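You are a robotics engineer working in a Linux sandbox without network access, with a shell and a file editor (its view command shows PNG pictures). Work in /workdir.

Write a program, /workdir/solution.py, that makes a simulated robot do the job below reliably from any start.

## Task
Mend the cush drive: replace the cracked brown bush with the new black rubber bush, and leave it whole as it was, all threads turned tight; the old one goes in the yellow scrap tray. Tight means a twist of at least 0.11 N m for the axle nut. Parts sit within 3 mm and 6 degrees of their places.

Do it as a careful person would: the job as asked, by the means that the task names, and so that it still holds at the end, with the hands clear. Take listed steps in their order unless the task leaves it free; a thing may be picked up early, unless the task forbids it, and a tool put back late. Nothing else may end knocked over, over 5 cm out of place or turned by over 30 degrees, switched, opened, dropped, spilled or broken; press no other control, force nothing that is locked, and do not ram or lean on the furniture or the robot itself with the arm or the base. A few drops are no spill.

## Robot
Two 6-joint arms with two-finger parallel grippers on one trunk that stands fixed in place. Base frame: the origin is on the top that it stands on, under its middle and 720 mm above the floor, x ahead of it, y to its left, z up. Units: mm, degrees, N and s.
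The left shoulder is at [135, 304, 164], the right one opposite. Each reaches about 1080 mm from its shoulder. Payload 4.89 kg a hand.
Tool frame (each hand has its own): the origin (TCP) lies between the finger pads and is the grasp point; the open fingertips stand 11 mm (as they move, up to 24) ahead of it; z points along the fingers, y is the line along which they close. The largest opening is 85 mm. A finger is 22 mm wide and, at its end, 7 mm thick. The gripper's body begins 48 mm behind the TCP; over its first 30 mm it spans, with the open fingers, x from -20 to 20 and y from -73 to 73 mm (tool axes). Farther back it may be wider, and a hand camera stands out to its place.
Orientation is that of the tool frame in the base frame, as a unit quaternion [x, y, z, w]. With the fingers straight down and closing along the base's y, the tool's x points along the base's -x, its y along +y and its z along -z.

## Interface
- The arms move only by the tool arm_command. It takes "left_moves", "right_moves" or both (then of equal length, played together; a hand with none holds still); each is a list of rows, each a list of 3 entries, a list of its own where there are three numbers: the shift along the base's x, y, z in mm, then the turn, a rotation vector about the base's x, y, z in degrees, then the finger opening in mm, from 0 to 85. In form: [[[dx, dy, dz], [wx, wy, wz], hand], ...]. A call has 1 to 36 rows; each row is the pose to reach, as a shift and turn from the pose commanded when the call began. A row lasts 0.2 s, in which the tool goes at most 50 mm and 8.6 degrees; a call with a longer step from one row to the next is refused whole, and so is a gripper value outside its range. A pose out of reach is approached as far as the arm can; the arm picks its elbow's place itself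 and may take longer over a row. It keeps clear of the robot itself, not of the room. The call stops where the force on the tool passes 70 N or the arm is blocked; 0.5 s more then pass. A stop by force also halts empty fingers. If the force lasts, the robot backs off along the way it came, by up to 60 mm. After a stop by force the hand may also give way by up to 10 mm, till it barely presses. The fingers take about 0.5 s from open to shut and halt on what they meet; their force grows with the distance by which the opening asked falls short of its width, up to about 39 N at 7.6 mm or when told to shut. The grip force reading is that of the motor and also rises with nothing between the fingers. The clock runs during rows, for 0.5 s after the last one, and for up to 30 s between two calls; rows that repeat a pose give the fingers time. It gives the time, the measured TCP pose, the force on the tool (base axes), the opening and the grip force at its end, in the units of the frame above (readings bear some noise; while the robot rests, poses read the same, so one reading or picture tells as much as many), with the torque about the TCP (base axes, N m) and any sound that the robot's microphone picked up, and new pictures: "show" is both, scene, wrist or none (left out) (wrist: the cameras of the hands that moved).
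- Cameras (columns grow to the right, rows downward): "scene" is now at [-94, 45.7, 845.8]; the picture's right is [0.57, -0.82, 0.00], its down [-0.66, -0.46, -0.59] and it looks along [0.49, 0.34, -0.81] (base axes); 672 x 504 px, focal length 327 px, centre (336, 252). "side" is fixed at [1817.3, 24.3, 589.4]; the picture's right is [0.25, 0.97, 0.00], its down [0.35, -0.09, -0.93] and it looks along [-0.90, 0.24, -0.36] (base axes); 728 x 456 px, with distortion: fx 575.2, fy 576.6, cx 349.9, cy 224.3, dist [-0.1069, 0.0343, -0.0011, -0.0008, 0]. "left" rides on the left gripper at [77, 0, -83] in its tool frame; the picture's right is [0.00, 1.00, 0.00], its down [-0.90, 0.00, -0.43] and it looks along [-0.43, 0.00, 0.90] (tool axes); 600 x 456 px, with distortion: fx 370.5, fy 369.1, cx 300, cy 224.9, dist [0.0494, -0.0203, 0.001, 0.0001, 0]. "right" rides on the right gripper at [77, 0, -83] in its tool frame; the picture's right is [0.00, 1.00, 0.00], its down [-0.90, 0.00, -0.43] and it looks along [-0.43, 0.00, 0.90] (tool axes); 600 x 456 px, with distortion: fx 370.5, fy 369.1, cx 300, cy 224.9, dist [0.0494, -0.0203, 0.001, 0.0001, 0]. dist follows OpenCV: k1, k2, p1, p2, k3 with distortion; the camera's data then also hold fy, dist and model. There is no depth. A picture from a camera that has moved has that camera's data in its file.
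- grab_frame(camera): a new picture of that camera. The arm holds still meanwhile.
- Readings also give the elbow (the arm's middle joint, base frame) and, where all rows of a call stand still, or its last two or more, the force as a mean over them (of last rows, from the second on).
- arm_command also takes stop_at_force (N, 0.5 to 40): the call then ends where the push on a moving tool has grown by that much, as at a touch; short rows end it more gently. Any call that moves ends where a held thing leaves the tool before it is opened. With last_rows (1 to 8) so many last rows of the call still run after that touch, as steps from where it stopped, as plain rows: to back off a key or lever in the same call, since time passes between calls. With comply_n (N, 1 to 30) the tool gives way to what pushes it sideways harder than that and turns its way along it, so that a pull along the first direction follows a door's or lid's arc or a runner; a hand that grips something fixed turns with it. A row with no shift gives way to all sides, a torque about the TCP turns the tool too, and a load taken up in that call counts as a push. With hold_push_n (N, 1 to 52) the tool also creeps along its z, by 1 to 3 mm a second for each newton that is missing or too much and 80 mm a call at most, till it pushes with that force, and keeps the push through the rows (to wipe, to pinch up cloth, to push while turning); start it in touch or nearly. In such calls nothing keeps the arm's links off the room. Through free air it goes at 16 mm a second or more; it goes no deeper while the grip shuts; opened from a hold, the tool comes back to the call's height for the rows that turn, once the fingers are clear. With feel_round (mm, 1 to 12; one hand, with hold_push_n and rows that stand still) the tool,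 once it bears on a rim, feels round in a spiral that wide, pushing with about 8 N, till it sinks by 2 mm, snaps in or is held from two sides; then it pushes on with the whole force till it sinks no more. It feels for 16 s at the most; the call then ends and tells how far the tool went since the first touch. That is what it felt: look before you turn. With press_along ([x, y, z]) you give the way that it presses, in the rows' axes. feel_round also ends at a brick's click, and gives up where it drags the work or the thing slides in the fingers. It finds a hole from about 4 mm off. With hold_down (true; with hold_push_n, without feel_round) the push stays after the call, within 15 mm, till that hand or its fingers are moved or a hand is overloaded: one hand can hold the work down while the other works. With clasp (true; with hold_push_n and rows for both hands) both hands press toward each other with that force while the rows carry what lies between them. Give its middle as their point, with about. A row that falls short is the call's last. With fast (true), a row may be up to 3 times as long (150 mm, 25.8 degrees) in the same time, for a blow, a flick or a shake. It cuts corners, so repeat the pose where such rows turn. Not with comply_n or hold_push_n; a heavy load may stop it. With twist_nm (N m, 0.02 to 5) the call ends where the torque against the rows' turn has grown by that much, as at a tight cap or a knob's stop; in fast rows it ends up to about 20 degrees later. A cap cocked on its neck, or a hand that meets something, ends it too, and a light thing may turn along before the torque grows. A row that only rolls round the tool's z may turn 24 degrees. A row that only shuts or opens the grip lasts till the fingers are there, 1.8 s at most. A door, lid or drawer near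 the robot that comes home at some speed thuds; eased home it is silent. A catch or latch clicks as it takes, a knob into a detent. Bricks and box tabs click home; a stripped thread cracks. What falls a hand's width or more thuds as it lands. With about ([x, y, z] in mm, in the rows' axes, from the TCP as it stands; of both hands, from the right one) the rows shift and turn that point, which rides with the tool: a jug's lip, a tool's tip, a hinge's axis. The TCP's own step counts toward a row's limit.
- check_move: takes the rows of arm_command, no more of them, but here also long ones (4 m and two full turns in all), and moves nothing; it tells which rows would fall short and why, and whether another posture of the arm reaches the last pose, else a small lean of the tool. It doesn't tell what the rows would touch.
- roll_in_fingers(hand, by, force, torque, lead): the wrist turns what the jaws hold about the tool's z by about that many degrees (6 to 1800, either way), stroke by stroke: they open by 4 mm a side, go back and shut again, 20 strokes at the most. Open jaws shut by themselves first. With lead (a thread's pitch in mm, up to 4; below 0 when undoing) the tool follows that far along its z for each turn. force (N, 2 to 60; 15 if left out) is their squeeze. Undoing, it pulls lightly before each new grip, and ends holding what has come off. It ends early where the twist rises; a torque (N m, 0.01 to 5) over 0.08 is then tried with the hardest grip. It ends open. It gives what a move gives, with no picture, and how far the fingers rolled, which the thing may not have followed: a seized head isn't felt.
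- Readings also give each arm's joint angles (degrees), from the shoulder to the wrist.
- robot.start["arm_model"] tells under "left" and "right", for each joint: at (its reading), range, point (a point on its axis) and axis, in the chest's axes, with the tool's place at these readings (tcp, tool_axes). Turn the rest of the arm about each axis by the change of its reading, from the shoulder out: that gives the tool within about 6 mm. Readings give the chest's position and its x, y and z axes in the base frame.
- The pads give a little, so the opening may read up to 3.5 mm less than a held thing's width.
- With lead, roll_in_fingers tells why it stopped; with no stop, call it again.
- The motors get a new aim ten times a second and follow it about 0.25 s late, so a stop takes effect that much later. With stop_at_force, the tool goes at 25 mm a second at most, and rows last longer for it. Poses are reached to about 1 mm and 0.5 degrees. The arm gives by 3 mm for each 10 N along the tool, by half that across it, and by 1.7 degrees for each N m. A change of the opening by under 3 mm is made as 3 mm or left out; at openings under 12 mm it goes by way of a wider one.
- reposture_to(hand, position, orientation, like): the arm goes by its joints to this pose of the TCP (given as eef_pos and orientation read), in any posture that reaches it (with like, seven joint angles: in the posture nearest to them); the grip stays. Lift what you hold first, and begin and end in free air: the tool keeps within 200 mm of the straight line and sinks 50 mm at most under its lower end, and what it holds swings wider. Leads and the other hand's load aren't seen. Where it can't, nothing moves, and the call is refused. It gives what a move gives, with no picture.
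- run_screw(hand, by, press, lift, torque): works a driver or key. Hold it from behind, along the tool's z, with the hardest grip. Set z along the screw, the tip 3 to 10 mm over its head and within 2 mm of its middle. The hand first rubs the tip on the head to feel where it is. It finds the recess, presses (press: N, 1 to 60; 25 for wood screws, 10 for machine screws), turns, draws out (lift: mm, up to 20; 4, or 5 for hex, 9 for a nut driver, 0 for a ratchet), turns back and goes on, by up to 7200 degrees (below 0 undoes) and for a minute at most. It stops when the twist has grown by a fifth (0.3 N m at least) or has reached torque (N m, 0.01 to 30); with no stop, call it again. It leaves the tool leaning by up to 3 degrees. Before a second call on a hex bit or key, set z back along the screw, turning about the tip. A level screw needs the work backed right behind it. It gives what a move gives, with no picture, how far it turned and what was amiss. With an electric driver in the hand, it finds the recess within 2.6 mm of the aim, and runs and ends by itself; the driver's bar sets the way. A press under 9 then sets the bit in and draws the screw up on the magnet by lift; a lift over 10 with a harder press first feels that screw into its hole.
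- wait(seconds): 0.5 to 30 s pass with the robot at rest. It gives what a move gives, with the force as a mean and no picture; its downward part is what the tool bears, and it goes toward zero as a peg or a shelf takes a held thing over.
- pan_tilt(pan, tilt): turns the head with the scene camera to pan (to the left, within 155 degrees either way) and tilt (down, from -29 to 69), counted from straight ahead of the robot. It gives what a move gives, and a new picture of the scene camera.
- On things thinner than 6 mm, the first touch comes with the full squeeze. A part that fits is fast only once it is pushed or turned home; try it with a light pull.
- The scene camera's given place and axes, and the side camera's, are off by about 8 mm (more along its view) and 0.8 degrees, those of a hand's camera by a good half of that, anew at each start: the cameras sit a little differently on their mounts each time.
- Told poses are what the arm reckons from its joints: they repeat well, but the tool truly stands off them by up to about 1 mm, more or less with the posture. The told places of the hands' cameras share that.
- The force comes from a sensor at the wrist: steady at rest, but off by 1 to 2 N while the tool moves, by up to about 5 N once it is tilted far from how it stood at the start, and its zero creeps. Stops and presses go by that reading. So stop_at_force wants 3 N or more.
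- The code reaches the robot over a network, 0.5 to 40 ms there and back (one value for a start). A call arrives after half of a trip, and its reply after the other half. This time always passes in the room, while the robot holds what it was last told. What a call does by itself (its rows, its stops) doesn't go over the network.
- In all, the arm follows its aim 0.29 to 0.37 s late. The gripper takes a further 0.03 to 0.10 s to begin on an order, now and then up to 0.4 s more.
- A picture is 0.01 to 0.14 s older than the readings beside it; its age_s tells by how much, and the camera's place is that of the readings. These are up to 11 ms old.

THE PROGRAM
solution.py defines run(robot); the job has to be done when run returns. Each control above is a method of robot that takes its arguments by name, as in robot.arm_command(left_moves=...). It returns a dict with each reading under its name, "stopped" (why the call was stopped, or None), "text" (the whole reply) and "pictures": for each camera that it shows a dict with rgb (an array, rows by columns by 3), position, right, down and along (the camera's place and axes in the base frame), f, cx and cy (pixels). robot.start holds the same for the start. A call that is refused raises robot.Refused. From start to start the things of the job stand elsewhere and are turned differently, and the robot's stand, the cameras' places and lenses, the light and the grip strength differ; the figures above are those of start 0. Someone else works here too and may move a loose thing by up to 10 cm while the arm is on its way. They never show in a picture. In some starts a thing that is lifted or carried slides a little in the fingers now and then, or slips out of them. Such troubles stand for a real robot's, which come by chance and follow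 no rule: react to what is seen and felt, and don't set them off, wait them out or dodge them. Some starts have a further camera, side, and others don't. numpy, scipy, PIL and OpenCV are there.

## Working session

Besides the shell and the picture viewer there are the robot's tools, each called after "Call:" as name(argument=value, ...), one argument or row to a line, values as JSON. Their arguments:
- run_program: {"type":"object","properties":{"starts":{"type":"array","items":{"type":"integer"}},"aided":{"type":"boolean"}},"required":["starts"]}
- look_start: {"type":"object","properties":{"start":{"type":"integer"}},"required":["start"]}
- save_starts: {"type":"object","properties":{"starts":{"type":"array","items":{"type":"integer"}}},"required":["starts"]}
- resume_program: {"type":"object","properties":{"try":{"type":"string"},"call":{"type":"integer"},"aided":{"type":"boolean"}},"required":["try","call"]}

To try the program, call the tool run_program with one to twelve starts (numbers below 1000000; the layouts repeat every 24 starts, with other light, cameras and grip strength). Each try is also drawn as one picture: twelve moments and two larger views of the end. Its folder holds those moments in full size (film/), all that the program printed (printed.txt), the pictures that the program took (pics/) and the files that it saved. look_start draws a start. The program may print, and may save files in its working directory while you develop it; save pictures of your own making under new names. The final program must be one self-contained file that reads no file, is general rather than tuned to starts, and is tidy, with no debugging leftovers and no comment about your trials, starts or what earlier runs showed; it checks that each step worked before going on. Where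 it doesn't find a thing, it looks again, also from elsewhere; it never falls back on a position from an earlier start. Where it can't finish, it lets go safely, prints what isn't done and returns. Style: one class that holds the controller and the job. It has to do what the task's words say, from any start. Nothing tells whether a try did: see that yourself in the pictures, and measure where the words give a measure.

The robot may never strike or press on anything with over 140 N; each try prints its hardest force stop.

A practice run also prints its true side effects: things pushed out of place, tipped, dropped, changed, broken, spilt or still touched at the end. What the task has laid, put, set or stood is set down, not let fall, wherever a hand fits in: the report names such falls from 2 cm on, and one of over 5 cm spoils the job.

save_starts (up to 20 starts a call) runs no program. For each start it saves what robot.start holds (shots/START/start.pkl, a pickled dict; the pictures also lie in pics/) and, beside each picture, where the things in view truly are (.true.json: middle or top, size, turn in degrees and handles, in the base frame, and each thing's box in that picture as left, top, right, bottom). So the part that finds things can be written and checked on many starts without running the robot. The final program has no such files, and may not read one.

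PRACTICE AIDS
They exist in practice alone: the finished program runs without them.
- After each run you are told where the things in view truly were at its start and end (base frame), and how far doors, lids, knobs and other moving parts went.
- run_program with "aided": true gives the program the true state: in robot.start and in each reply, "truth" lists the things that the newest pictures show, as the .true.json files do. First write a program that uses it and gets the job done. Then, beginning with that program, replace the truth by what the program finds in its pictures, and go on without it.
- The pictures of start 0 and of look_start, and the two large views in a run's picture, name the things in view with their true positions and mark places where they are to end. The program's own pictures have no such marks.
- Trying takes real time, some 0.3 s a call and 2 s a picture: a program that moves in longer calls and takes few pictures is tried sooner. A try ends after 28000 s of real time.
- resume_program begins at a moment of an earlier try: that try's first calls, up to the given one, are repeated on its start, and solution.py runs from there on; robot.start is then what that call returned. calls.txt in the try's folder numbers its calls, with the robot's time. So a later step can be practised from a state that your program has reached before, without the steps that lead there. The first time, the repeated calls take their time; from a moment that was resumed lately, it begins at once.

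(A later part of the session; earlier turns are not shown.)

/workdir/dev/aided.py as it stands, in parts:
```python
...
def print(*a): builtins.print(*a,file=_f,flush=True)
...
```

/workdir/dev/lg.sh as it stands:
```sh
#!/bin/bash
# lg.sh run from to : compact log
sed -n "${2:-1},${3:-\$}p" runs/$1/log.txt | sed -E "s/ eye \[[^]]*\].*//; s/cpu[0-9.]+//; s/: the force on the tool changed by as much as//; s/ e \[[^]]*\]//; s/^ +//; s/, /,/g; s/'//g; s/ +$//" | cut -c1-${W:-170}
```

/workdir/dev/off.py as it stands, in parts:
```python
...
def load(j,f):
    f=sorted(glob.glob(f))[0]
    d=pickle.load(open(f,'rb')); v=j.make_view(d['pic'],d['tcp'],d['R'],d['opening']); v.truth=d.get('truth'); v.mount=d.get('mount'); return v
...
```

Call:
run_program(
  starts=[0,2,3,4,6,7,8,9,10,11,12,13],
  aided=true,
)

```text
start 0: the program ran to its end; ended at 470 s after 261 calls; force stops 0; side effects: none; picture: runs/014_start0/film.png
truly, at the start (base frame, mm): sprocket carrier middle [700.0, 375.0, 59.0], turned 0.0 degrees; wheel spacer middle [700.0, 375.0, 83.0], turned 0.0 degrees; thick axle washer middle [700.0, 375.0, 93.0], turned 0.0 degrees; black rubber bush middle [795.0, 260.0, 12.0], turned 150.0 degrees; axle nut middle [700.0, 375.0, 102.0], turned 0.0 degrees; cracked brown bush middle [728.0, 347.0, 44.0], turned 0.0 degrees; scrap top [920.0, 375.0, 4.0], turned 0.0 degrees
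truly, at the end (base frame, mm): sprocket carrier middle [700.0, 375.0, 59.0], turned 0.0 degrees; wheel spacer middle [700.0, 375.0, 83.0], turned 0.0 degrees; thick axle washer middle [700.0, 375.0, 93.0], turned 3.0 degrees; black rubber bush middle [728.0, 347.0, 44.0], turned 105.0 degrees; axle nut middle [700.0, 375.0, 102.0], turned -100.0 degrees; cracked brown bush middle [925.0, 375.0, 16.0], turned 45.0 degrees; scrap top [920.0, 375.0, 4.0], turned 0.0 degrees; leaflet middle [789.0, 634.0, 133.0], turned 12.0 degrees; yellow scrap tray middle [920.0, 375.0, 15.0], turned 0.0 degrees
The cush drive is mended and the axle nut is tight.

start 2: the program ran to its end; ended at 436 s after 247 calls; force stops 0; side effects: none; picture: runs/014_start2/film.png
truly, at the start (base frame, mm): sprocket carrier middle [700.0, 375.0, 59.0], turned 0.0 degrees; wheel spacer middle [700.0, 375.0, 83.0], turned 0.0 degrees; thick axle washer middle [700.0, 375.0, 93.0], turned 0.0 degrees; black rubber bush middle [672.0, 347.0, 44.0], turned 0.0 degrees; black rubber bush middle [556.0, 406.0, 12.0], turned 130.0 degrees; axle nut middle [700.0, 375.0, 102.0], turned 0.0 degrees; scrap top [920.0, 375.0, 4.0], turned 0.0 degrees; leaflet middle [693.0, 691.0, 133.0], turned 3.0 degrees
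truly, at the end (base frame, mm): sprocket carrier middle [700.0, 375.0, 59.0], turned 0.0 degrees; wheel spacer middle [700.0, 375.0, 83.0], turned 0.0 degrees; thick axle washer middle [700.0, 375.0, 93.0], turned 0.0 degrees; black rubber bush middle [672.0, 347.0, 44.0], turned 0.0 degrees; black rubber bush middle [728.0, 347.0, 44.0], turned 85.0 degrees; axle nut middle [700.0, 375.0, 102.0], turned -103.0 degrees; cracked brown bush middle [924.0, 374.0, 16.0], turned 45.0 degrees; scrap top [920.0, 375.0, 4.0], turned 0.0 degrees; yellow scrap tray middle [920.0, 375.0, 15.0], turned 0.0 degrees; leaflet middle [693.0, 691.0, 133.0], turned 3.0 degrees
The cush drive is mended and the axle nut is tight.

start 3: the program ran to its end; ended at 426 s after 246 calls; force stops 0; side effects: none; picture: runs/014_start3/film.png
truly, at the start (base frame, mm): sprocket carrier middle [700.0, 375.0, 59.0], turned 0.0 degrees; wheel spacer middle [700.0, 375.0, 83.0], turned 0.0 degrees; thick axle washer middle [700.0, 375.0, 93.0], turned 0.0 degrees; black rubber bush middle [428.0, 442.0, 12.0], turned 89.0 degrees; axle nut middle [700.0, 375.0, 102.0], turned 0.0 degrees; cracked brown bush middle [728.0, 347.0, 44.0], turned 0.0 degrees; scrap top [920.0, 375.0, 4.0], turned 0.0 degrees; leaflet middle [619.0, 618.0, 133.0], turned 6.0 degrees
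truly, at the end (base frame, mm): sprocket carrier middle [700.0, 375.0, 59.0], turned 0.0 degrees; wheel spacer middle [700.0, 375.0, 83.0], turned 0.0 degrees; thick axle washer middle [700.0, 375.0, 93.0], turned 0.0 degrees; black rubber bush middle [728.0, 347.0, 44.0], turned 43.0 degrees; axle nut middle [700.0, 375.0, 102.0], turned -105.0 degrees; cracked brown bush middle [922.0, 376.0, 16.0], turned 45.0 degrees; scrap top [920.0, 375.0, 4.0], turned 0.0 degrees; leaflet middle [619.0, 618.0, 133.0], turned 6.0 degrees; yellow scrap tray middle [920.0, 375.0, 15.0], turned 0.0 degrees
The cush drive is mended and the axle nut is tight.

start 4: the program ran to its end; ended at 439 s after 248 calls; force stops 0; side effects: none; picture: runs/014_start4/film.png
truly, at the start (base frame, mm): sprocket carrier middle [700.0, 425.0, 59.0], turned 0.0 degrees; wheel spacer middle [700.0, 425.0, 83.0], turned 0.0 degrees; thick axle washer middle [700.0, 425.0, 93.0], turned 0.0 degrees; black rubber bush middle [672.0, 397.0, 44.0], turned 0.0 degrees; black rubber bush middle [585.0, 341.0, 12.0], turned -88.0 degrees; axle nut middle [700.0, 425.0, 102.0], turned 0.0 degrees; cracked brown bush middle [728.0, 397.0, 44.0], turned 0.0 degrees; scrap top [920.0, 425.0, 4.0], turned 0.0 degrees; leaflet middle [572.0, 753.0, 133.0], turned 5.0 degrees
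truly, at the end (base frame, mm): sprocket carrier middle [700.0, 425.0, 59.0], turned 0.0 degrees; wheel spacer middle [700.0, 425.0, 83.0], turned 24.0 degrees; thick axle washer middle [700.0, 425.0, 93.0], turned 0.0 degrees; black rubber bush middle [672.0, 397.0, 44.0], turned 0.0 degrees; black rubber bush middle [728.0, 397.0, 44.0], turned -133.0 degrees; axle nut middle [700.0, 425.0, 102.0], turned -97.0 degrees; cracked brown bush middle [922.0, 428.0, 16.0], turned 45.0 degrees; scrap top [920.0, 425.0, 4.0], turned 0.0 degrees; yellow scrap tray middle [920.0, 425.0, 15.0], turned 0.0 degrees; leaflet middle [572.0, 753.0, 133.0], turned 5.0 degrees
The cush drive is mended and the axle nut is tight.

start 6: the program ran to its end; ended at 439 s after 245 calls; force stops 0; side effects: none; picture: runs/014_start6/film.png
truly, at the start (base frame, mm): sprocket carrier middle [700.0, 375.0, 59.0], turned 0.0 degrees; wheel spacer middle [700.0, 375.0, 83.0], turned 0.0 degrees; thick axle washer middle [700.0, 375.0, 93.0], turned 0.0 degrees; black rubber bush middle [672.0, 347.0, 44.0], turned 0.0 degrees; black rubber bush middle [707.0, 261.0, 12.0], turned -71.0 degrees; axle nut middle [700.0, 375.0, 102.0], turned 0.0 degrees; scrap top [920.0, 375.0, 4.0], turned 0.0 degrees
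truly, at the end (base frame, mm): sprocket carrier middle [700.0, 375.0, 59.0], turned 0.0 degrees; wheel spacer middle [700.0, 375.0, 83.0], turned 0.0 degrees; thick axle washer middle [700.0, 375.0, 93.0], turned 0.0 degrees; black rubber bush middle [672.0, 347.0, 44.0], turned 0.0 degrees; black rubber bush middle [728.0, 347.0, 44.0], turned -54.0 degrees; axle nut middle [700.0, 375.0, 102.0], turned -104.0 degrees; cracked brown bush middle [924.0, 374.0, 16.0], turned 45.0 degrees; scrap top [920.0, 375.0, 4.0], turned 0.0 degrees; leaflet middle [754.0, 658.0, 133.0], turned -6.0 degrees; yellow scrap tray middle [920.0, 375.0, 15.0], turned 0.0 degrees
The cush drive is mended and the axle nut is tight.

start 7: the program ran to its end; ended at 438 s after 242 calls; force stops 0; side effects: none; picture: runs/014_start7/film.png
truly, at the start (base frame, mm): sprocket carrier middle [700.0, 375.0, 59.0], turned 0.0 degrees; wheel spacer middle [700.0, 375.0, 83.0], turned 0.0 degrees; thick axle washer middle [700.0, 375.0, 93.0], turned 0.0 degrees; black rubber bush middle [435.0, 372.0, 12.0], turned -116.0 degrees; axle nut middle [700.0, 375.0, 102.0], turned 0.0 degrees; cracked brown bush middle [728.0, 347.0, 44.0], turned 0.0 degrees; scrap top [920.0, 375.0, 4.0], turned 0.0 degrees; leaflet middle [741.0, 645.0, 133.0], turned -5.0 degrees
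truly, at the end (base frame, mm): sprocket carrier middle [700.0, 375.0, 59.0], turned 0.0 degrees; wheel spacer middle [700.0, 375.0, 83.0], turned 0.0 degrees; thick axle washer middle [700.0, 375.0, 93.0], turned 0.0 degrees; black rubber bush middle [728.0, 347.0, 44.0], turned -161.0 degrees; axle nut middle [700.0, 375.0, 102.0], turned -102.0 degrees; cracked brown bush middle [926.0, 374.0, 16.0], turned 36.0 degrees; scrap top [920.0, 375.0, 4.0], turned 0.0 degrees; leaflet middle [741.0, 645.0, 133.0], turned -5.0 degrees; yellow scrap tray middle [920.0, 375.0, 15.0], turned 0.0 degrees
The cush drive is mended and the axle nut is tight.

start 8: the program ran to its end; ended at 220 s after 124 calls; force stops 0; side effects: none; picture: runs/014_start8/film.png
truly, at the start (base frame, mm): sprocket carrier middle [700.0, 375.0, 59.0], turned 0.0 degrees; wheel spacer middle [700.0, 375.0, 83.0], turned 0.0 degrees; thick axle washer middle [700.0, 375.0, 93.0], turned 0.0 degrees; black rubber bush middle [672.0, 347.0, 44.0], turned 0.0 degrees; black rubber bush middle [498.0, 267.0, 12.0], turned 7.0 degrees; axle nut middle [700.0, 375.0, 102.0], turned 0.0 degrees; scrap top [920.0, 375.0, 4.0], turned 0.0 degrees; leaflet middle [701.0, 586.0, 133.0], turned -1.0 degrees
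truly, at the end (base frame, mm): sprocket carrier middle [391.0, 489.0, 18.0], turned -1.0 degrees; wheel spacer middle [415.0, 303.0, 6.0], turned 0.0 degrees; thick axle washer middle [574.0, 276.0, 4.0], turned 0.0 degrees; black rubber bush middle [672.0, 403.0, 44.0], turned 0.0 degrees; black rubber bush middle [672.0, 347.0, 44.0], turned 0.0 degrees; black rubber bush middle [498.0, 267.0, 12.0], turned 7.0 degrees; axle nut middle [484.0, 367.0, 6.0], turned 145.0 degrees; cracked brown bush middle [728.0, 347.0, 44.0], turned 0.0 degrees; scrap top [920.0, 375.0, 4.0], turned 0.0 degrees; leaflet middle [700.0, 590.0, 133.0], turned -3.0 degrees
Stopped: there is no room for the sprocket carrier. Not done: take off the sprocket carrier; put the cracked bush in the tray; fit the new bush; fit the sprocket carrier; fit the spacer; fit the washer; fit the axle nut.

start 9: the program ran to its end; ended at 464 s after 257 calls; force stops 0; side effects: none; picture: runs/014_start9/film.png
truly, at the start (base frame, mm): sprocket carrier middle [700.0, 375.0, 59.0], turned 0.0 degrees; wheel spacer middle [700.0, 375.0, 83.0], turned 0.0 degrees; thick axle washer middle [700.0, 375.0, 93.0], turned 0.0 degrees; black rubber bush middle [728.0, 403.0, 44.0], turned 0.0 degrees; black rubber bush middle [624.0, 281.0, 12.0], turned -120.0 degrees; axle nut middle [700.0, 375.0, 102.0], turned 0.0 degrees; cracked brown bush middle [728.0, 347.0, 44.0], turned 0.0 degrees; scrap top [920.0, 375.0, 4.0], turned 0.0 degrees; leaflet middle [761.0, 660.0, 133.0], turned 12.0 degrees
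truly, at the end (base frame, mm): sprocket carrier middle [700.0, 375.0, 59.0], turned 0.0 degrees; wheel spacer middle [700.0, 375.0, 83.0], turned 0.0 degrees; thick axle washer middle [700.0, 375.0, 93.0], turned -1.0 degrees; black rubber bush middle [728.0, 403.0, 44.0], turned 0.0 degrees; black rubber bush middle [728.0, 347.0, 44.0], turned -179.0 degrees; axle nut middle [700.0, 375.0, 102.0], turned -100.0 degrees; cracked brown bush middle [923.0, 376.0, 16.0], turned 45.0 degrees; scrap top [920.0, 375.0, 4.0], turned 0.0 degrees; leaflet middle [761.0, 660.0, 133.0], turned 12.0 degrees; yellow scrap tray middle [920.0, 375.0, 15.0], turned 0.0 degrees
The cush drive is mended and the axle nut is tight.

start 10: the program ran to its end; ended at 465 s after 252 calls; force stops 0; side effects: none; picture: runs/014_start10/film.png
truly, at the start (base frame, mm): sprocket carrier middle [700.0, 375.0, 59.0], turned 0.0 degrees; wheel spacer middle [700.0, 375.0, 83.0], turned 0.0 degrees; thick axle washer middle [700.0, 375.0, 93.0], turned 0.0 degrees; black rubber bush middle [728.0, 403.0, 44.0], turned 0.0 degrees; black rubber bush middle [481.0, 336.0, 12.0], turned -45.0 degrees; axle nut middle [700.0, 375.0, 102.0], turned 0.0 degrees; cracked brown bush middle [728.0, 347.0, 44.0], turned 0.0 degrees; scrap top [920.0, 375.0, 4.0], turned 0.0 degrees; leaflet middle [678.0, 663.0, 133.0], turned 7.0 degrees
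truly, at the end (base frame, mm): sprocket carrier middle [700.0, 375.0, 59.0], turned 0.0 degrees; wheel spacer middle [700.0, 375.0, 83.0], turned -1.0 degrees; thick axle washer middle [700.0, 375.0, 93.0], turned 0.0 degrees; black rubber bush middle [728.0, 403.0, 44.0], turned 0.0 degrees; black rubber bush middle [728.0, 347.0, 44.0], turned -74.0 degrees; axle nut middle [700.0, 375.0, 102.0], turned -88.0 degrees; cracked brown bush middle [923.0, 375.0, 16.0], turned 44.0 degrees; scrap top [920.0, 375.0, 4.0], turned 0.0 degrees; leaflet middle [678.0, 663.0, 133.0], turned 7.0 degrees; yellow scrap tray middle [920.0, 375.0, 15.0], turned 0.0 degrees
The cush drive is mended and the axle nut is tight.

start 11: the program ran to its end; ended at 424 s after 248 calls; force stops 0; side effects: none; picture: runs/014_start11/film.png
truly, at the start (base frame, mm): sprocket carrier middle [700.0, 375.0, 59.0], turned 0.0 degrees; wheel spacer middle [700.0, 375.0, 83.0], turned 0.0 degrees; thick axle washer middle [700.0, 375.0, 93.0], turned 0.0 degrees; black rubber bush middle [513.0, 382.0, 12.0], turned 97.0 degrees; axle nut middle [700.0, 375.0, 102.0], turned 0.0 degrees; cracked brown bush middle [728.0, 347.0, 44.0], turned 0.0 degrees; scrap top [920.0, 375.0, 4.0], turned 0.0 degrees
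truly, at the end (base frame, mm): sprocket carrier middle [700.0, 375.0, 59.0], turned 0.0 degrees; wheel spacer middle [700.0, 375.0, 83.0], turned 0.0 degrees; thick axle washer middle [700.0, 375.0, 93.0], turned 0.0 degrees; black rubber bush middle [728.0, 347.0, 44.0], turned 54.0 degrees; axle nut middle [700.0, 375.0, 102.0], turned -106.0 degrees; cracked brown bush middle [923.0, 374.0, 16.0], turned 45.0 degrees; scrap top [920.0, 375.0, 4.0], turned 0.0 degrees; leaflet middle [804.0, 626.0, 133.0], turned -13.0 degrees; yellow scrap tray middle [920.0, 375.0, 15.0], turned 0.0 degrees
The cush drive is mended and the axle nut is tight.

start 12: the program ran to its end; ended at 461 s after 258 calls; force stops 0; side effects: none; picture: runs/014_start12/film.png
truly, at the start (base frame, mm): sprocket carrier middle [700.0, 375.0, 59.0], turned 0.0 degrees; wheel spacer middle [700.0, 375.0, 83.0], turned 0.0 degrees; thick axle washer middle [700.0, 375.0, 93.0], turned 0.0 degrees; black rubber bush middle [672.0, 347.0, 44.0], turned 0.0 degrees; black rubber bush middle [388.0, 364.0, 12.0], turned 117.0 degrees; axle nut middle [700.0, 375.0, 102.0], turned 0.0 degrees; cracked brown bush middle [728.0, 347.0, 44.0], turned 0.0 degrees; scrap top [920.0, 375.0, 4.0], turned 0.0 degrees
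truly, at the end (base frame, mm): sprocket carrier middle [700.0, 375.0, 59.0], turned 0.0 degrees; wheel spacer middle [700.0, 375.0, 83.0], turned 0.0 degrees; thick axle washer middle [700.0, 375.0, 93.0], turned 0.0 degrees; black rubber bush middle [672.0, 347.0, 44.0], turned 0.0 degrees; black rubber bush middle [728.0, 347.0, 44.0], turned 118.0 degrees; axle nut middle [700.0, 375.0, 102.0], turned -107.0 degrees; cracked brown bush middle [923.0, 375.0, 16.0], turned 45.0 degrees; scrap top [920.0, 375.0, 4.0], turned 0.0 degrees; yellow scrap tray middle [920.0, 375.0, 15.0], turned 0.0 degrees; leaflet middle [678.0, 694.0, 133.0], turned 20.0 degrees
The cush drive is mended and the axle nut is tight.

start 13: the program ran to its end; ended at 439 s after 263 calls; force stops 0; side effects: none; picture: runs/014_start13/film.png
truly, at the start (base frame, mm): sprocket carrier middle [700.0, 375.0, 59.0], turned 0.0 degrees; wheel spacer middle [700.0, 375.0, 83.0], turned 0.0 degrees; thick axle washer middle [700.0, 375.0, 93.0], turned 0.0 degrees; black rubber bush middle [672.0, 347.0, 44.0], turned 0.0 degrees; black rubber bush middle [565.0, 337.0, 12.0], turned 72.0 degrees; axle nut middle [700.0, 375.0, 102.0], turned 0.0 degrees; scrap top [920.0, 375.0, 4.0], turned 0.0 degrees; leaflet middle [638.0, 700.0, 133.0], turned -3.0 degrees
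truly, at the end (base frame, mm): sprocket carrier middle [700.0, 375.0, 59.0], turned 0.0 degrees; wheel spacer middle [700.0, 375.0, 83.0], turned 0.0 degrees; thick axle washer middle [700.0, 375.0, 93.0], turned 0.0 degrees; black rubber bush middle [672.0, 347.0, 44.0], turned 0.0 degrees; black rubber bush middle [728.0, 347.0, 44.0], turned 27.0 degrees; axle nut middle [700.0, 375.0, 102.0], turned -108.0 degrees; cracked brown bush middle [926.0, 376.0, 16.0], turned 45.0 degrees; scrap top [920.0, 375.0, 4.0], turned 0.0 degrees; yellow scrap tray middle [920.0, 375.0, 15.0], turned 0.0 degrees; leaflet middle [638.0, 700.0, 133.0], turned -3.0 degrees
The cush drive is mended and the axle nut is tight.
```

```bash
cd /workdir; grep -n "free_spot\|take_off (spro" runs/014_start8/log.txt | grep -v "free_spot (" ; n=$(grep -n "take_off (spro" runs/014_start8/log.txt | cut -d: -f1); dev/lg.sh 014_start8 $n | grep -v "^locate (\|^-> locate None\|^match\|^see_\|^-> pick True"; cat dev/off.py; cat dev/t2.py
```

```text
32:  -> free_spot [513.9, 387.4]  cpu0.0
34:  -> free_spot [414.9, 303.4]  cpu0.0
36:  -> free_spot [573.9, 276.4]  cpu0.0
38:  -> free_spot [384.9, 363.4]  cpu0.0
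185:take_off (sprocket carrier)
205:    -> free_spot [1110.9, 312.4]  cpu0.0
212:    -> free_spot [1239.9, 405.4]  cpu0.0
220:  -> free_spot [390.9, 489.4]  cpu0.1
take_off (sprocket carrier)
. 178.2 [415.6,303.1,185.4] y0.0 F [-0.5,-0.2,-0.1] Tz -0.05 o 85.1
. 180.6 [699.5,375.0,184.5] y0.0 F [-0.9,0.0,0.1] Tz -0.03 o 85.1
PIC v16
-> see_fitted True ([699.9,375.4,59.0],yaw0.1 tilt0,True)
pick (sprocket carrier)
. 181.9 [700.4,375.7,138.8] y0.1 F [-0.4,0.1,0.3] Tz -0.03 o 58.3
. 184.5 [700.2,375.4,89.5] y0.1 F [-0.3,0.5,0.5] Tz -0.02 o 58.3 {stop_at_force: 8}
. 185.5 [700.1,375.3,89.5] y0.1 F [-0.7,0.4,0.5] Tz -0.01 o 44.0
lay_aside (sprocket carrier)
. 187.7 [699.7,375.6,167.8] y0.1 F [-0.4,0.5,-5.8] Tz -0.04 o 44.0
. 190.3 [513.9,387.7,97.8] y0.1 F [-0.4,-0.4,-5.1] Tz -0.04 o 44.0
set_down (sprocket carrier,0)
. 192.9 [514.3,387.5,60.0] y0.1 F [-0.6,0.1,-5.4] Tz -0.03 o 44.0 {stop_at_force: 4} row 10
-> set_down False
free_spot (sprocket carrier)
-> free_spot [1110.9,312.4]
. 194.3 [513.6,387.4,97.6] y0.1 F [-0.5,0.0,-5.9] Tz -0.03 o 44.0
. 199.9 [965.3,330.2,96.1] y0.1 F [-0.8,-0.2,-5.2] Tz -0.05 o 44.0
set_down (sprocket carrier,0)
. 202.0 [965.5,330.3,68.3] y0.1 F [-0.5,0.5,-5.1] Tz -0.01 o 44.0 {stop_at_force: 4} row 8  w
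-> set_down False
free_spot (sprocket carrier)
-> free_spot [1239.9,405.4]
. 203.2 [964.3,330.5,96.6] y0.1 F [-0.4,0.2,-5.9] Tz -0.07 o 44.0
. 204.1 [965.2,331.4,96.9] y0.1 F [-0.5,0.2,-5.6] Tz -0.05 o 44.0
set_down (sprocket carrier,0)
. 206.3 [965.6,330.9,66.7] y0.1 F [-0.2,0.3,-4.4] Tz -0.01 o 44.0 {stop_at_force: 4} row 9  w
-> set_down False
lay_aside (sprocket carrier)
free_spot (sprocket carrier)
-> free_spot [390.9,489.4]
. 207.6 [964.5,331.2,96.6] y0.1 F [-0.1,0.1,-5.7] Tz -0.05 o 44.0
. 214.2 [390.8,488.8,96.5] y0.1 F [-0.4,0.5,-5.3] Tz -0.03 o 44.0
set_down (sprocket carrier,0)
. 217.1 [390.9,488.8,51.8] y0.1 F [-0.5,0.4,-5.0] Tz -0.04 o 44.0 {stop_at_force: 4} row 12
. 218.5 [391.1,488.9,52.0] y0.1 F [-0.5,0.2,0.6] Tz -0.04 o 58.3
-> set_down True
. 220.5 [390.8,488.8,300.2] y0.1 F [-0.5,-0.3,0.1] Tz -0.06 o 58.3
import sys; sys.path.insert(0,'dev')
from core import *
import pickle,glob,time
def job(start=0):
    r=Record(start=pickle.load(open(f'shots/{start%24}/start.pkl','rb')),Refused=KeyError)
    return CushDriveRepair(r)
def load(j,f):
    f=sorted(glob.glob(f))[0]
    d=pickle.load(open(f,'rb')); v=j.make_view(d['pic'],d['tcp'],d['R'],d['opening']); v.truth=d.get('truth'); v.mount=d.get('mount'); return v
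def draw(j,view,model,pos,rot,zoom=3,half=None):
    P,px,n,_=j.edges(view,model,pos,rot)
    c=(px.min(0)+px.max(0))/2; half=half or int((px.max(0)-px.min(0)).max()/2+10)
    M=np.array([[zoom,0,(half-c[0])*zoom],[0,zoom,(half-c[1])*zoom]])
    im=cv2.warpAffine(view.rgb[:,:,::-1].copy(),M,(int(2*half*zoom),)*2,flags=cv2.INTER_CUBIC); im=(255*(im.clip(0,255)/255.)**.7).astype(np.uint8)
    for p in px: cv2.circle(im,tuple(np.round((M@[*p,1])*4).astype(int)),4,(0,0,255),-1,cv2.LINE_AA,2)
    return im
from off import *
ims=[]
for s in range(1,13):
    j=job(s); vs=[load(j,f'runs/011_start{s}/0{i}*') for i in range(1,6)]
    t=time.time(); g=j.sprockets(vs[:2],0); print(s,[np.round(x[:2]) for x in g],end=' ')
    it=iter([vs[3],vs[2],vs[3],vs[4]]); j.look=lambda *a: next(it)
    print(j.calibrate(g[0],vs[:2]),np.round(j.hub,1),round(j.hub_yaw,2),np.round(j.mount,1),round(time.time()-t,1),end=' ')
    for part in j.stack: part.place, part.axes, part.fitted = j.seat_of(part), turn(z=j.hub_yaw), True
    j.map_table(vs[:2]); j.locate_tray(vs[:2]); print(np.round(j.tray.place),round(j.tray.yaw),end=' ')
    t=time.time(); c=[j.candidates(v,j.new_bush) for v in vs[:2]]; print([[np.round(p[:2]).tolist() for p in q] for q in c],[t['centre'] for t in vs[0].truth+vs[1].truth if 'black' in t['name'] and t['centre'][2]<20][:1],round(time.time()-t,1))
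    j.new_bush.place=(c[0]+c[1])[0]
    im=(j.rectify(vs[0],j.table.grid)[0]*.5+j.rectify(vs[1],j.table.grid)[0]*.5)[:,:,::-1].copy(); im[j.table.room>0,1]+=60
    for part in j.stack:
        part.spot=j.free_spot(part); cv2.circle(im,tuple(((part.spot-j.table.grid[0,0,:2])/3).astype(int)),int(part.radius/3),(0,0,255),1)
    ims.append(cv2.resize(im[80:300,15:345],None,fx=1.4,fy=1.4)[::-1])
cv2.imwrite('tmp/a.png',np.vstack([np.hstack(ims[i:i+4]) for i in (0,4,8)]))
```

```bash
cd /workdir; for s in 0 2 3 4 6 7 9 10 11 12 13; do echo "== $s: $(grep -- '-> free_spot' runs/014_start$s/log.txt | sed 's/.*free_spot//; s/cpu.*//' | tr -d ' \n') $(grep -- '-> \(pick\|insert\|see_loose\|see_fitted\|set_down\|press_home\|screw_on\|over_tray\|calibrate\) False' runs/014_start$s/log.txt | awk '{print $2}' | tr '\n' ' ') feel:$(grep -c feel_round runs/014_start$s/log.txt) left:$(grep -c 'left the tool' runs/014_start$s/log.txt)"; done
```

```text
== 0: [516.8,341.6][396.8,392.6][393.8,284.6][822.8,308.6] pick see_loose  feel:0 left:0
== 2: [484.2,306.1][583.2,357.1][385.2,396.1][835.2,273.1]  feel:1 left:0
== 3: [517.4,358.5][403.4,292.5][385.4,379.5][586.4,250.5]  feel:1 left:0
== 4: [507.9,442.7][411.9,352.7][510.9,307.7][834.9,328.7] see_loose  feel:1 left:1
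== 6: [517.3,374.9][406.3,302.9][382.3,374.9][577.3,257.9]  feel:1 left:0
== 7: [523.2,299.9][580.2,395.9][388.2,308.9][835.2,269.9]  feel:0 left:0
== 9: [513.6,372.6][405.6,297.6][381.6,393.6][822.6,303.6] pick see_loose  feel:1 left:0
== 10: [394.5,396.7][565.5,372.7][556.5,303.7][514.5,393.7]  feel:3 left:0
== 11: [415.5,305.6][565.5,323.6][577.5,374.6][574.5,257.6]  feel:1 left:0
== 12: [516.7,359.8][402.7,293.8][837.7,266.8][585.7,251.8] pick see_loose  feel:1 left:0
== 13: [451.4,392.9][574.4,395.9][517.4,275.9][577.4,272.9] pick see_loose  feel:2 left:0
```

```bash
cd /workdir; n=$(grep -n "^take_off (axle" runs/014_start8/log.txt | cut -d: -f1);  m=$(grep -n "^take_off (washer" runs/014_start8/log.txt | cut -d: -f1); sed -n "$((m-32)),$((m))p" runs/014_start8/log.txt | sed -E "s/ eye \[[^]]*\]//; s/ e \[[^]]*\]//; s/^ +//; s/, /,/g" | grep -v "^match\|^see_" | cut -c1-210;  echo; n=$(grep -n "left the tool" runs/014_start4/log.txt | cut -d: -f1); sed -n "$((n-4)),$((n+26))p" runs/014_start4/log.txt | sed -E "s/ eye \[[^]]*\]//; s/ e \[[^]]*\]//; s/^ +//; s/, /,/g" | grep -v "^match\|^see_" | cut -c1-250
```

```text
. 113.7 [700.2,375.4,133.5] y174.2 F [-0.4,-0.1,-0.1] Tz -0.02 o 29.3   
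. 117.1 [699.7,375.8,133.3] y-125.8 F [-0.2,-0.1,0.2] Tz -0.04 o 29.3   
. 118.1 [699.9,375.6,133.4] y-125.8 F [0.9,-0.9,0.6] Tz -0.04 o 16.7   
. 121.5 [700.1,375.4,134.2] y174.2 F [-0.2,0.1,0.1] Tz -0.04 o 16.7   
. 122.5 [699.9,375.6,137.2] y174.2 F [-0.4,-0.3,-0.4] Tz -0.02 o 16.7   
-> pick True  cpu0.2
lay_aside (axle nut)
. 123.4 [699.8,375.5,147.9] y174.2 F [-0.3,0.1,-0.8] Tz -0.05 o 16.7   
. 127.5 [458.1,366.5,76.4] y40.3 F [0.0,0.2,0.0] Tz -0.03 o 6.4  row 19 : the held thing left the tool; the commanded  
. 128.9 [458.1,366.5,76.4] y40.3 F [0.0,0.0,0.2] Tz -0.05 o 31.2   
locate (axle nut)
. 130.1 [458.2,366.6,145.2] y40.3 F [-0.3,0.3,-0.3] Tz -0.05 o 31.2   
. 132.2 [458.3,366.5,145.1] y0.0 F [-0.5,0.1,-0.3] Tz -0.04 o 84.7   
PIC v09 ('bush',[498.0,267.0,12.0],7.0,0) ('nut',[484.0,367.0,6.0],145.0,0)
-> match (0.00,None,None)  cpu0.0
-> see_loose False ([458.1,366.5,53.9],yaw0.6 tilt0,False) cpu0.1
. 133.8 [457.4,366.7,250.2] y0.0 F [-0.3,-0.1,0.2] Tz -0.05 o 84.7   
. 134.8 [457.6,367.0,250.4] y0.0 F [-0.2,0.1,0.1] Tz -0.04 o 84.7   
PIC v10 ('bush',[498.0,267.0,12.0],7.0,0) ('nut',[484.0,367.0,6.0],145.0,0)
candidates (v10,axle nut)
-> candidates ([484.3,367.0,6.0],[603.0,512.2,6.0],[808.6,341.8,6.0])  cpu2.5
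. 138.7 [484.1,366.5,145.3] y0.0 F [-0.3,-0.1,0.2] Tz 0.0 o 84.7   
PIC v11 ('bush',[498.0,267.0,12.0],7.0,0) ('nut',[484.0,367.0,6.0],145.0,0)
-> match (0.82,[484.1,367.2,6.0],yaw26.7 tilt0)  cpu0.0
-> match (0.71,[481.5,367.0,6.0],yaw0.0 tilt0)  cpu0.0
-> see_loose True ([484.1,367.2,6.0],yaw26.7 tilt0,False) cpu0.1
-> locate None ([484.1,367.2,6.0],yaw26.7 tilt0,False) cpu2.7
take_off (washer)

. 167.7 [699.9,424.5,103.6] y0.1 F [-0.2,0.3,0.7] Tz 0.01 o 22.8   
-> pick True  cpu0.0
lay_aside (spacer)
. 169.4 [699.7,424.2,144.6] y0.1 F [-0.7,0.1,-0.1] Tz 0.0 o 22.8   
. 172.6 [451.6,362.6,73.8] y-0.1 F [0.0,-0.3,0.4] Tz 0.0 o 12.9  row 14 : the held thing left the tool; the commanded  
. 174.2 [451.6,362.5,73.8] y-0.1 F [0.2,-0.2,0.0] Tz 0.01 o 36.8   
locate (spacer)
. 175.5 [451.7,362.7,145.5] y-0.1 F [0.0,0.1,-0.1] Tz 0.0 o 36.8   
. 177.3 [451.7,362.7,145.4] y0.0 F [-0.7,0.2,-0.1] Tz -0.01 o 85.1   
PIC v13 ('spacer',[494.0,372.0,6.0],24.0,0) ('washer',[511.0,308.0,4.0],0.0,0) ('bush',[585.0,341.0,12.0],-88.0,0) ('nut',[835.0,328.0,6.0],90.0,0)
-> match (0.00,None,None)  cpu0.0
-> see_loose False ([451.6,362.6,53.8],yaw0.0 tilt0,False) cpu0.1
. 179.1 [451.8,362.6,250.0] y0.0 F [-0.4,-0.1,-0.1] Tz -0.02 o 85.1   
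. 180.2 [451.8,362.6,249.8] y0.0 F [-0.4,-0.3,0.1] Tz 0.0 o 85.1   
PIC v14 ('spacer',[494.0,372.0,6.0],24.0,0) ('washer',[511.0,308.0,4.0],0.0,0) ('bush',[585.0,341.0,12.0],-88.0,0) ('nut',[835.0,328.0,6.0],90.0,0)
candidates (v14,spacer)
-> candidates ([493.7,371.2,6.0],[834.4,328.1,6.0],[806.8,406.1,6.0])  cpu0.5
. 182.5 [493.8,370.8,145.6] y0.0 F [-0.6,0.1,0.1] Tz 0.01 o 85.1   
PIC v15 ('spacer',[494.0,372.0,6.0],24.0,0) ('washer',[511.0,308.0,4.0],0.0,0) ('bush',[585.0,341.0,12.0],-88.0,0) ('nut',[835.0,328.0,6.0],90.0,0)
-> match (0.88,[493.2,371.1,6.0],yaw0.0 tilt0)  cpu0.0
-> match (0.67,[496.8,371.2,6.0],yaw43.8 tilt0)  cpu0.0
-> see_loose True ([493.2,371.1,6.0],yaw0.0 tilt0,False) cpu0.1
-> locate None ([493.2,371.1,6.0],yaw0.0 tilt0,False) cpu0.7
take_off (sprocket carrier)
locate (sprocket carrier)
```

```bash
cd /workdir; for s in 0 2 3 4 6 7 9 10 11 12 13; do n=$(grep -n "snug ()" runs/014_start$s/log.txt | tail -1| cut -d: -f1); echo "== $s: strokes $(grep -c twist_nm runs/014_start$s/log.txt) snugs $(grep -c 'snug ()' runs/014_start$s/log.txt) $(sed -n "$((n-1)),$((n+8))p" runs/014_start$s/log.txt | grep Tz | sed -E 's/.* y(-?[0-9.]+) .*Tz (\S+) o (\S+).*/\1:\2:\3/' | tr '\n' ' ')"; done; for s in 10 13; do grep -B1 -A1 feel_round runs/014_start$s/log.txt | sed -E "s/ e \[[^]]*\]//; s/^ +//; s/, /,/g" | cut -c1-260; done
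```

```text
== 0: strokes 8 snugs 1 113.3:-0.21:16.8 111.8:0.16:16.8 110.3:0.25:17.2 108.8:0.29:17.2 108.8:-0.02:31.3 108.8:-0.04:31.3 
== 2: strokes 8 snugs 1 107.8:-0.24:16.8 106.3:0.21:16.8 104.8:0.3:17.1 104.8:0.0:31.1 104.8:0.01:31.1 0.0:0.0:85.1 
== 3: strokes 8 snugs 1 106.5:-0.21:16.9 105.0:0.2:16.9 103.5:0.27:17.3 103.5:0.02:31.3 103.5:-0.01:31.3 0.0:0.01:85.3 
== 4: strokes 8 snugs 1 114.4:-0.22:16.8 112.9:0.18:16.8 111.4:0.27:17.2 111.4:0.01:31.3 111.4:-0.02:31.3 0.0:0.0:85.1 
== 6: strokes 8 snugs 1 106.6:-0.23:16.8 105.1:0.2:16.8 103.6:0.27:17.2 103.6:0.01:31.3 103.6:0.0:31.3 0.0:0.0:85.3 
== 7: strokes 8 snugs 1 109.5:-0.22:16.7 108.0:0.22:16.7 106.5:0.3:17.1 106.5:0.01:31.3 106.5:0.0:31.3 0.0:0.0:85.2 
== 9: strokes 8 snugs 1 110.6:-0.26:17.2 109.1:0.19:16.8 107.6:0.28:17.2 107.6:0.0:31.2 107.6:0.0:31.2 0.0:-0.01:85.2 
== 10: strokes 8 snugs 1 122.1:-0.24:17.1 120.6:0.16:16.7 119.1:0.27:17.1 119.1:0.01:31.2 119.1:-0.01:31.2 0.0:0.01:84.7 
== 11: strokes 8 snugs 1 105.2:-0.26:17.1 103.7:0.13:16.8 102.2:0.35:17.1 102.2:0.01:31.1 102.2:-0.01:31.1 0.0:0.01:85.0 
== 12: strokes 8 snugs 1 104.9:-0.27:17.2 103.4:0.13:16.8 101.9:0.25:17.2 100.4:0.31:17.2 100.4:-0.02:31.2 100.4:-0.03:31.2 
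== 13: strokes 8 snugs 1 105.7:-0.13:16.7 104.2:0.21:16.7 102.7:0.23:16.7 101.2:0.3:17.3 101.2:0.0:31.2 101.2:0.0:31.2 
. 256.3 [728.7,347.7,82.8] y-44.8 F [-0.4,-0.1,-0.5] Tz 0.02 o 25.5 {'stop_at_force': 5} row 5 : the force on the tool changed by as much as w 
. 262.1 [728.2,347.8,71.6] y-43.8 F [0.9,-0.9,1.2] Tz 0.01 o 25.5 {'hold_push_n': 10,'feel_round': 5} row 2 : it sank and bears again,or is held from two  ['the left tool went since the first touch: [-0.7,0.2,-1.0]','heard: snap']
. 263.3 [728.4,347.7,71.6] y-43.8 F [0.1,-0.1,1.1] Tz 0.01 o 25.5 {'stop_at_force': 5} row 2 : the force on the tool changed by as much as w 
--
. 302.5 [700.4,375.7,119.0] y0.1 F [-0.2,0.3,-3.9] Tz 0.01 o 44.1 {'stop_at_force': 8} row 12 : the force on the tool changed by as much as  
. 307.7 [700.4,376.3,89.1] y0.3 F [0.6,0.2,-4.8] Tz 0.01 o 44.1 {'hold_push_n': 10,'feel_round': 5} row 2 : it sank and bears again,or is held from two  ['the left tool went since the first touch: [-0.3,0.6,-30.1]']
. 308.9 [700.1,376.3,89.2] y0.3 F [1.1,-0.2,-4.3] Tz 0.02 o 44.1 {'stop_at_force': 8} row 2 : the force on the tool changed by as much as w 
--
. 347.9 [700.4,375.5,133.1] y0.2 F [0.0,-0.3,-0.5] Tz 0.02 o 31.9 {'stop_at_force': 5} row 4 : the force on the tool changed by as much as w 
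. 354.7 [699.2,376.1,114.0] y-0.1 F [1.1,-0.8,0.6] Tz 0.02 o 31.9 {'hold_push_n': 10,'feel_round': 5} row 2 : it sank and bears again,or is held from two  ['the left tool went since the first touch: [-1.0,0.5,-0.1]']
. 355.7 [699.5,376.1,113.9] y-0.1 F [0.1,-0.3,1.2] Tz 0.01 o 31.9 {'stop_at_force': 5} row 1 : the force on the tool changed by as much as w 
. 240.2 [729.0,346.4,83.4] y-45.1 F [-1.4,0.6,0.0] Tz 0.01 o 26.0 {'stop_at_force': 5} row 4 : the force on the tool changed by as much as w 
. 242.7 [728.8,345.9,73.1] y-45.2 F [-0.3,0.3,0.6] Tz -0.01 o 26.0 {'hold_push_n': 10,'feel_round': 5} row 2 : it sank and bears again,or is held from two  ['the left tool went since the first touch: [-0.1,-0.4,-10.2]']
. 243.7 [728.8,345.9,73.1] y-45.2 F [-0.6,0.6,0.0] Tz 0.01 o 26.0 {'stop_at_force': 5} row 2 : the force on the tool changed by as much as w 
--
. 277.2 [700.6,374.2,119.8] y-0.1 F [0.3,0.9,-5.5] Tz 0.02 o 44.1 {'stop_at_force': 8} row 11 : the force on the tool changed by as much as  
. 284.2 [700.0,374.8,89.7] y-0.2 F [0.9,1.3,-4.6] Tz -0.01 o 44.1 {'hold_push_n': 10,'feel_round': 5} row 2 : it sank and bears again,or is held from two  ['the left tool went since the first touch: [-0.6,0.0,-0.1]']
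. 285.3 [700.1,374.8,89.7] y-0.2 F [0.5,0.4,-6.0] Tz 0.02 o 44.1 {'stop_at_force': 8} row 1 : the force on the tool changed by as much as w 
```

```bash
cd /workdir; ls runs/014_start8/film; python3 - <<'E'
import cv2,glob,numpy as np
f=sorted(glob.glob('runs/014_start8/film/*'))
ims=[cv2.imread(x) for x in f]
print([i.shape for i in ims][:3])
sel=ims[-6:]
cv2.imwrite('tmp/a.png',np.vstack([np.hstack([cv2.resize(i[60:400,0:420],None,fx=1.0,fy=1.0) for i in sel[k:k+3]]) for k in (0,3)]))
E
```

```text
00_0s.png
01_22s.png
02_41s.png
03_52s.png
04_69s.png
05_85s.png
06_102s.png
07_122s.png
08_146s.png
09_164s.png
10_194s.png
11_220s.png
[(400, 640, 3), (400, 640, 3), (400, 640, 3)]
```

View /workdir/tmp/a.png

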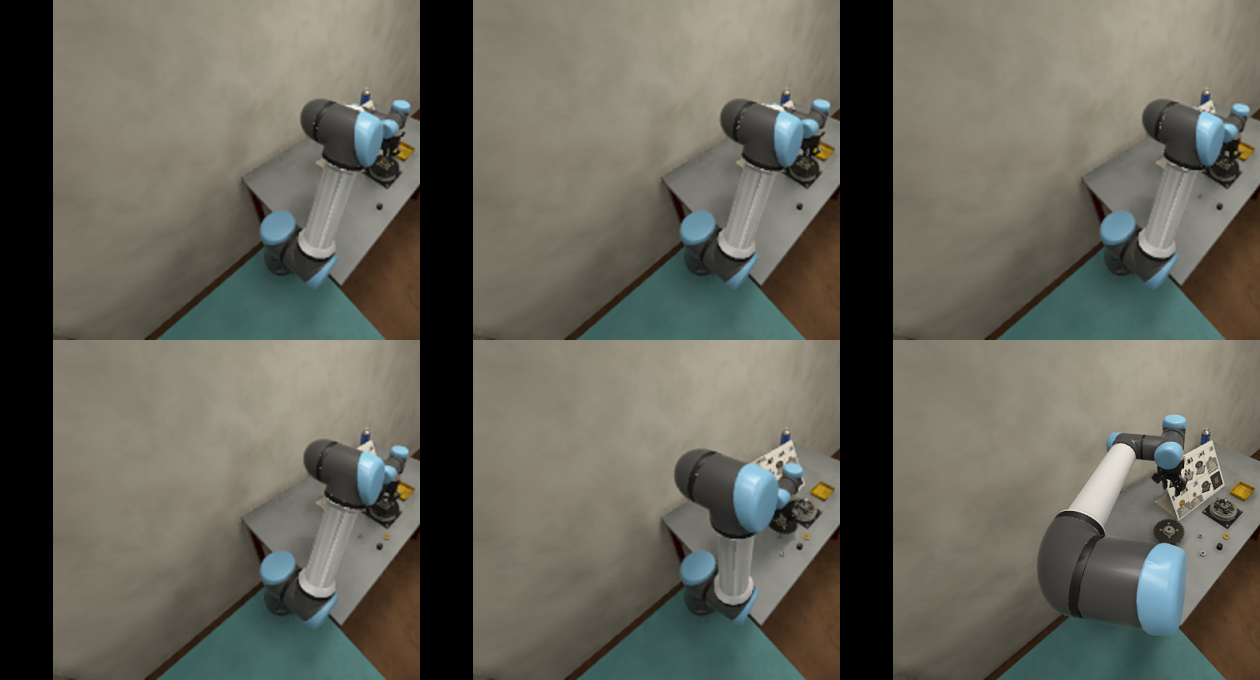

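```bash
cd /workdir; python3 - <<'E'
import pickle,glob
for f in sorted(glob.glob('runs/014_start8/*.pkl')):
    d=pickle.load(open(f,'rb'))
    print(f.split('/')[-1], [(t['centre'],t['yaw'],t.get('size')) for t in d['truth'] or [] if 'leaf' in t['name']])
s=pickle.load(open('shots/8/start.pkl','rb'))
print(s['arm_model']['left'])
E
python3 - <<'E'
import json,glob
for s in range(24):
    for f in glob.glob(f'/workdir/shots/{s}/pics/*.true.json'):
        t=json.load(open(f)); t=t if isinstance(t,list) else t.get('things',t)
        l=[(x['centre'],x['yaw']) for x in t if 'leaf' in x['name']]
        if l: print(s,l[0],end='; '); break
E
```

```text
01_survey.pkl []
02_survey.pkl [([701.0, 586.0, 133.0], -1.0, [420.0, 193.0, 265.0])]
03_calibrate.pkl [([701.0, 586.0, 133.0], -1.0, [420.0, 193.0, 265.0])]
04_calibrate.pkl [([701.0, 586.0, 133.0], -1.0, [420.0, 193.0, 265.0])]
05_calibrate.pkl [([701.0, 586.0, 133.0], -1.0, [420.0, 193.0, 265.0])]
06_calibrate.pkl [([701.0, 586.0, 133.0], -1.0, [420.0, 193.0, 265.0])]
07_see_loose_bush.pkl [([701.0, 586.0, 133.0], -1.0, [420.0, 193.0, 265.0])]
08_see_fitted_nut.pkl [([701.0, 586.0, 133.0], -1.0, [420.0, 193.0, 265.0])]
09_see_loose_nut.pkl [([701.0, 586.0, 133.0], -1.0, [420.0, 193.0, 265.0])]
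10_match.pkl [([701.0, 586.0, 133.0], -1.0, [420.0, 193.0, 265.0])]
11_see_loose_nut.pkl [([701.0, 586.0, 133.0], -1.0, [420.0, 193.0, 265.0])]
12_see_fitted_washer.pkl [([701.0, 586.0, 133.0], -1.0, [420.0, 193.0, 265.0])]
13_see_loose_washer.pkl [([701.0, 586.0, 133.0], -1.0, [420.0, 193.0, 265.0])]
14_see_fitted_spacer.pkl [([701.0, 586.0, 133.0], -1.0, [420.0, 193.0, 265.0])]
15_see_loose_spacer.pkl [([701.0, 586.0, 133.0], -1.0, [420.0, 193.0, 265.0])]
16_see_fitted_carrier.pkl [([701.0, 586.0, 133.0], -1.0, [420.0, 193.0, 265.0])]
{'at': [-45.32, -7.14, 0.01, 101.16, 93.99, 89.99, -45.29], 'range': [[-170.0, 170.0], [-95.0, 112.0], [0.0, 0.0], [2.0, 164.0], [-66.0, 273.0], [-170.0, 170.0], [-175.0, 175.0]], 'point': [[60.0, 420.0, 0.0], [158.1, 323.0, 0.0], [158.1, 323.0, 0.0], [27.8, 377.5, 421.7], [302.8, 655.5, 394.3], [393.1, 566.2, 394.3], [463.4, 637.3, 294.2]], 'axis': [[0.0, 0.0, -1.0], [-0.711, 0.7032, 0.0], [0.0, 0.0, 0.0], [-0.711, 0.7032, 0.0], [0.711, -0.7032, 0.0], [0.7032, 0.711, -0.0005], [0.0003, 0.0004, 1.0]], 'slides': [False, False, False, False, False, False, False], 'tcp': [463.3, 637.2, 152.2], 'tool_axes': [[-1.0, -0.0006, 0.0003], [-0.0006, 1.0, -0.0004], [-0.0003, -0.0004, -1.0]]}
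1 ([750.0, 671.0, 133.0], 13.0); 2 ([693.0, 691.0, 133.0], 3.0); 3 ([619.0, 618.0, 133.0], 6.0); 4 ([572.0, 753.0, 133.0], 5.0); 5 ([738.0, 689.0, 133.0], -16.0); 7 ([741.0, 645.0, 133.0], -5.0); 8 ([701.0, 586.0, 133.0], -1.0); 9 ([761.0, 660.0, 133.0], 12.0); 10 ([678.0, 663.0, 133.0], 7.0); 13 ([638.0, 700.0, 133.0], -3.0); 14 ([578.0, 688.0, 133.0], 4.0); 15 ([602.0, 646.0, 133.0], -4.0); 16 ([617.0, 664.0, 133.0], 9.0); 17 ([636.0, 625.0, 133.0], -13.0); 19 ([593.0, 706.0, 133.0], 5.0); 21 ([676.0, 670.0, 133.0], -2.0); 22 ([695.0, 677.0, 133.0], -19.0); 23 ([809.0, 642.0, 133.0], -6.0); 
```

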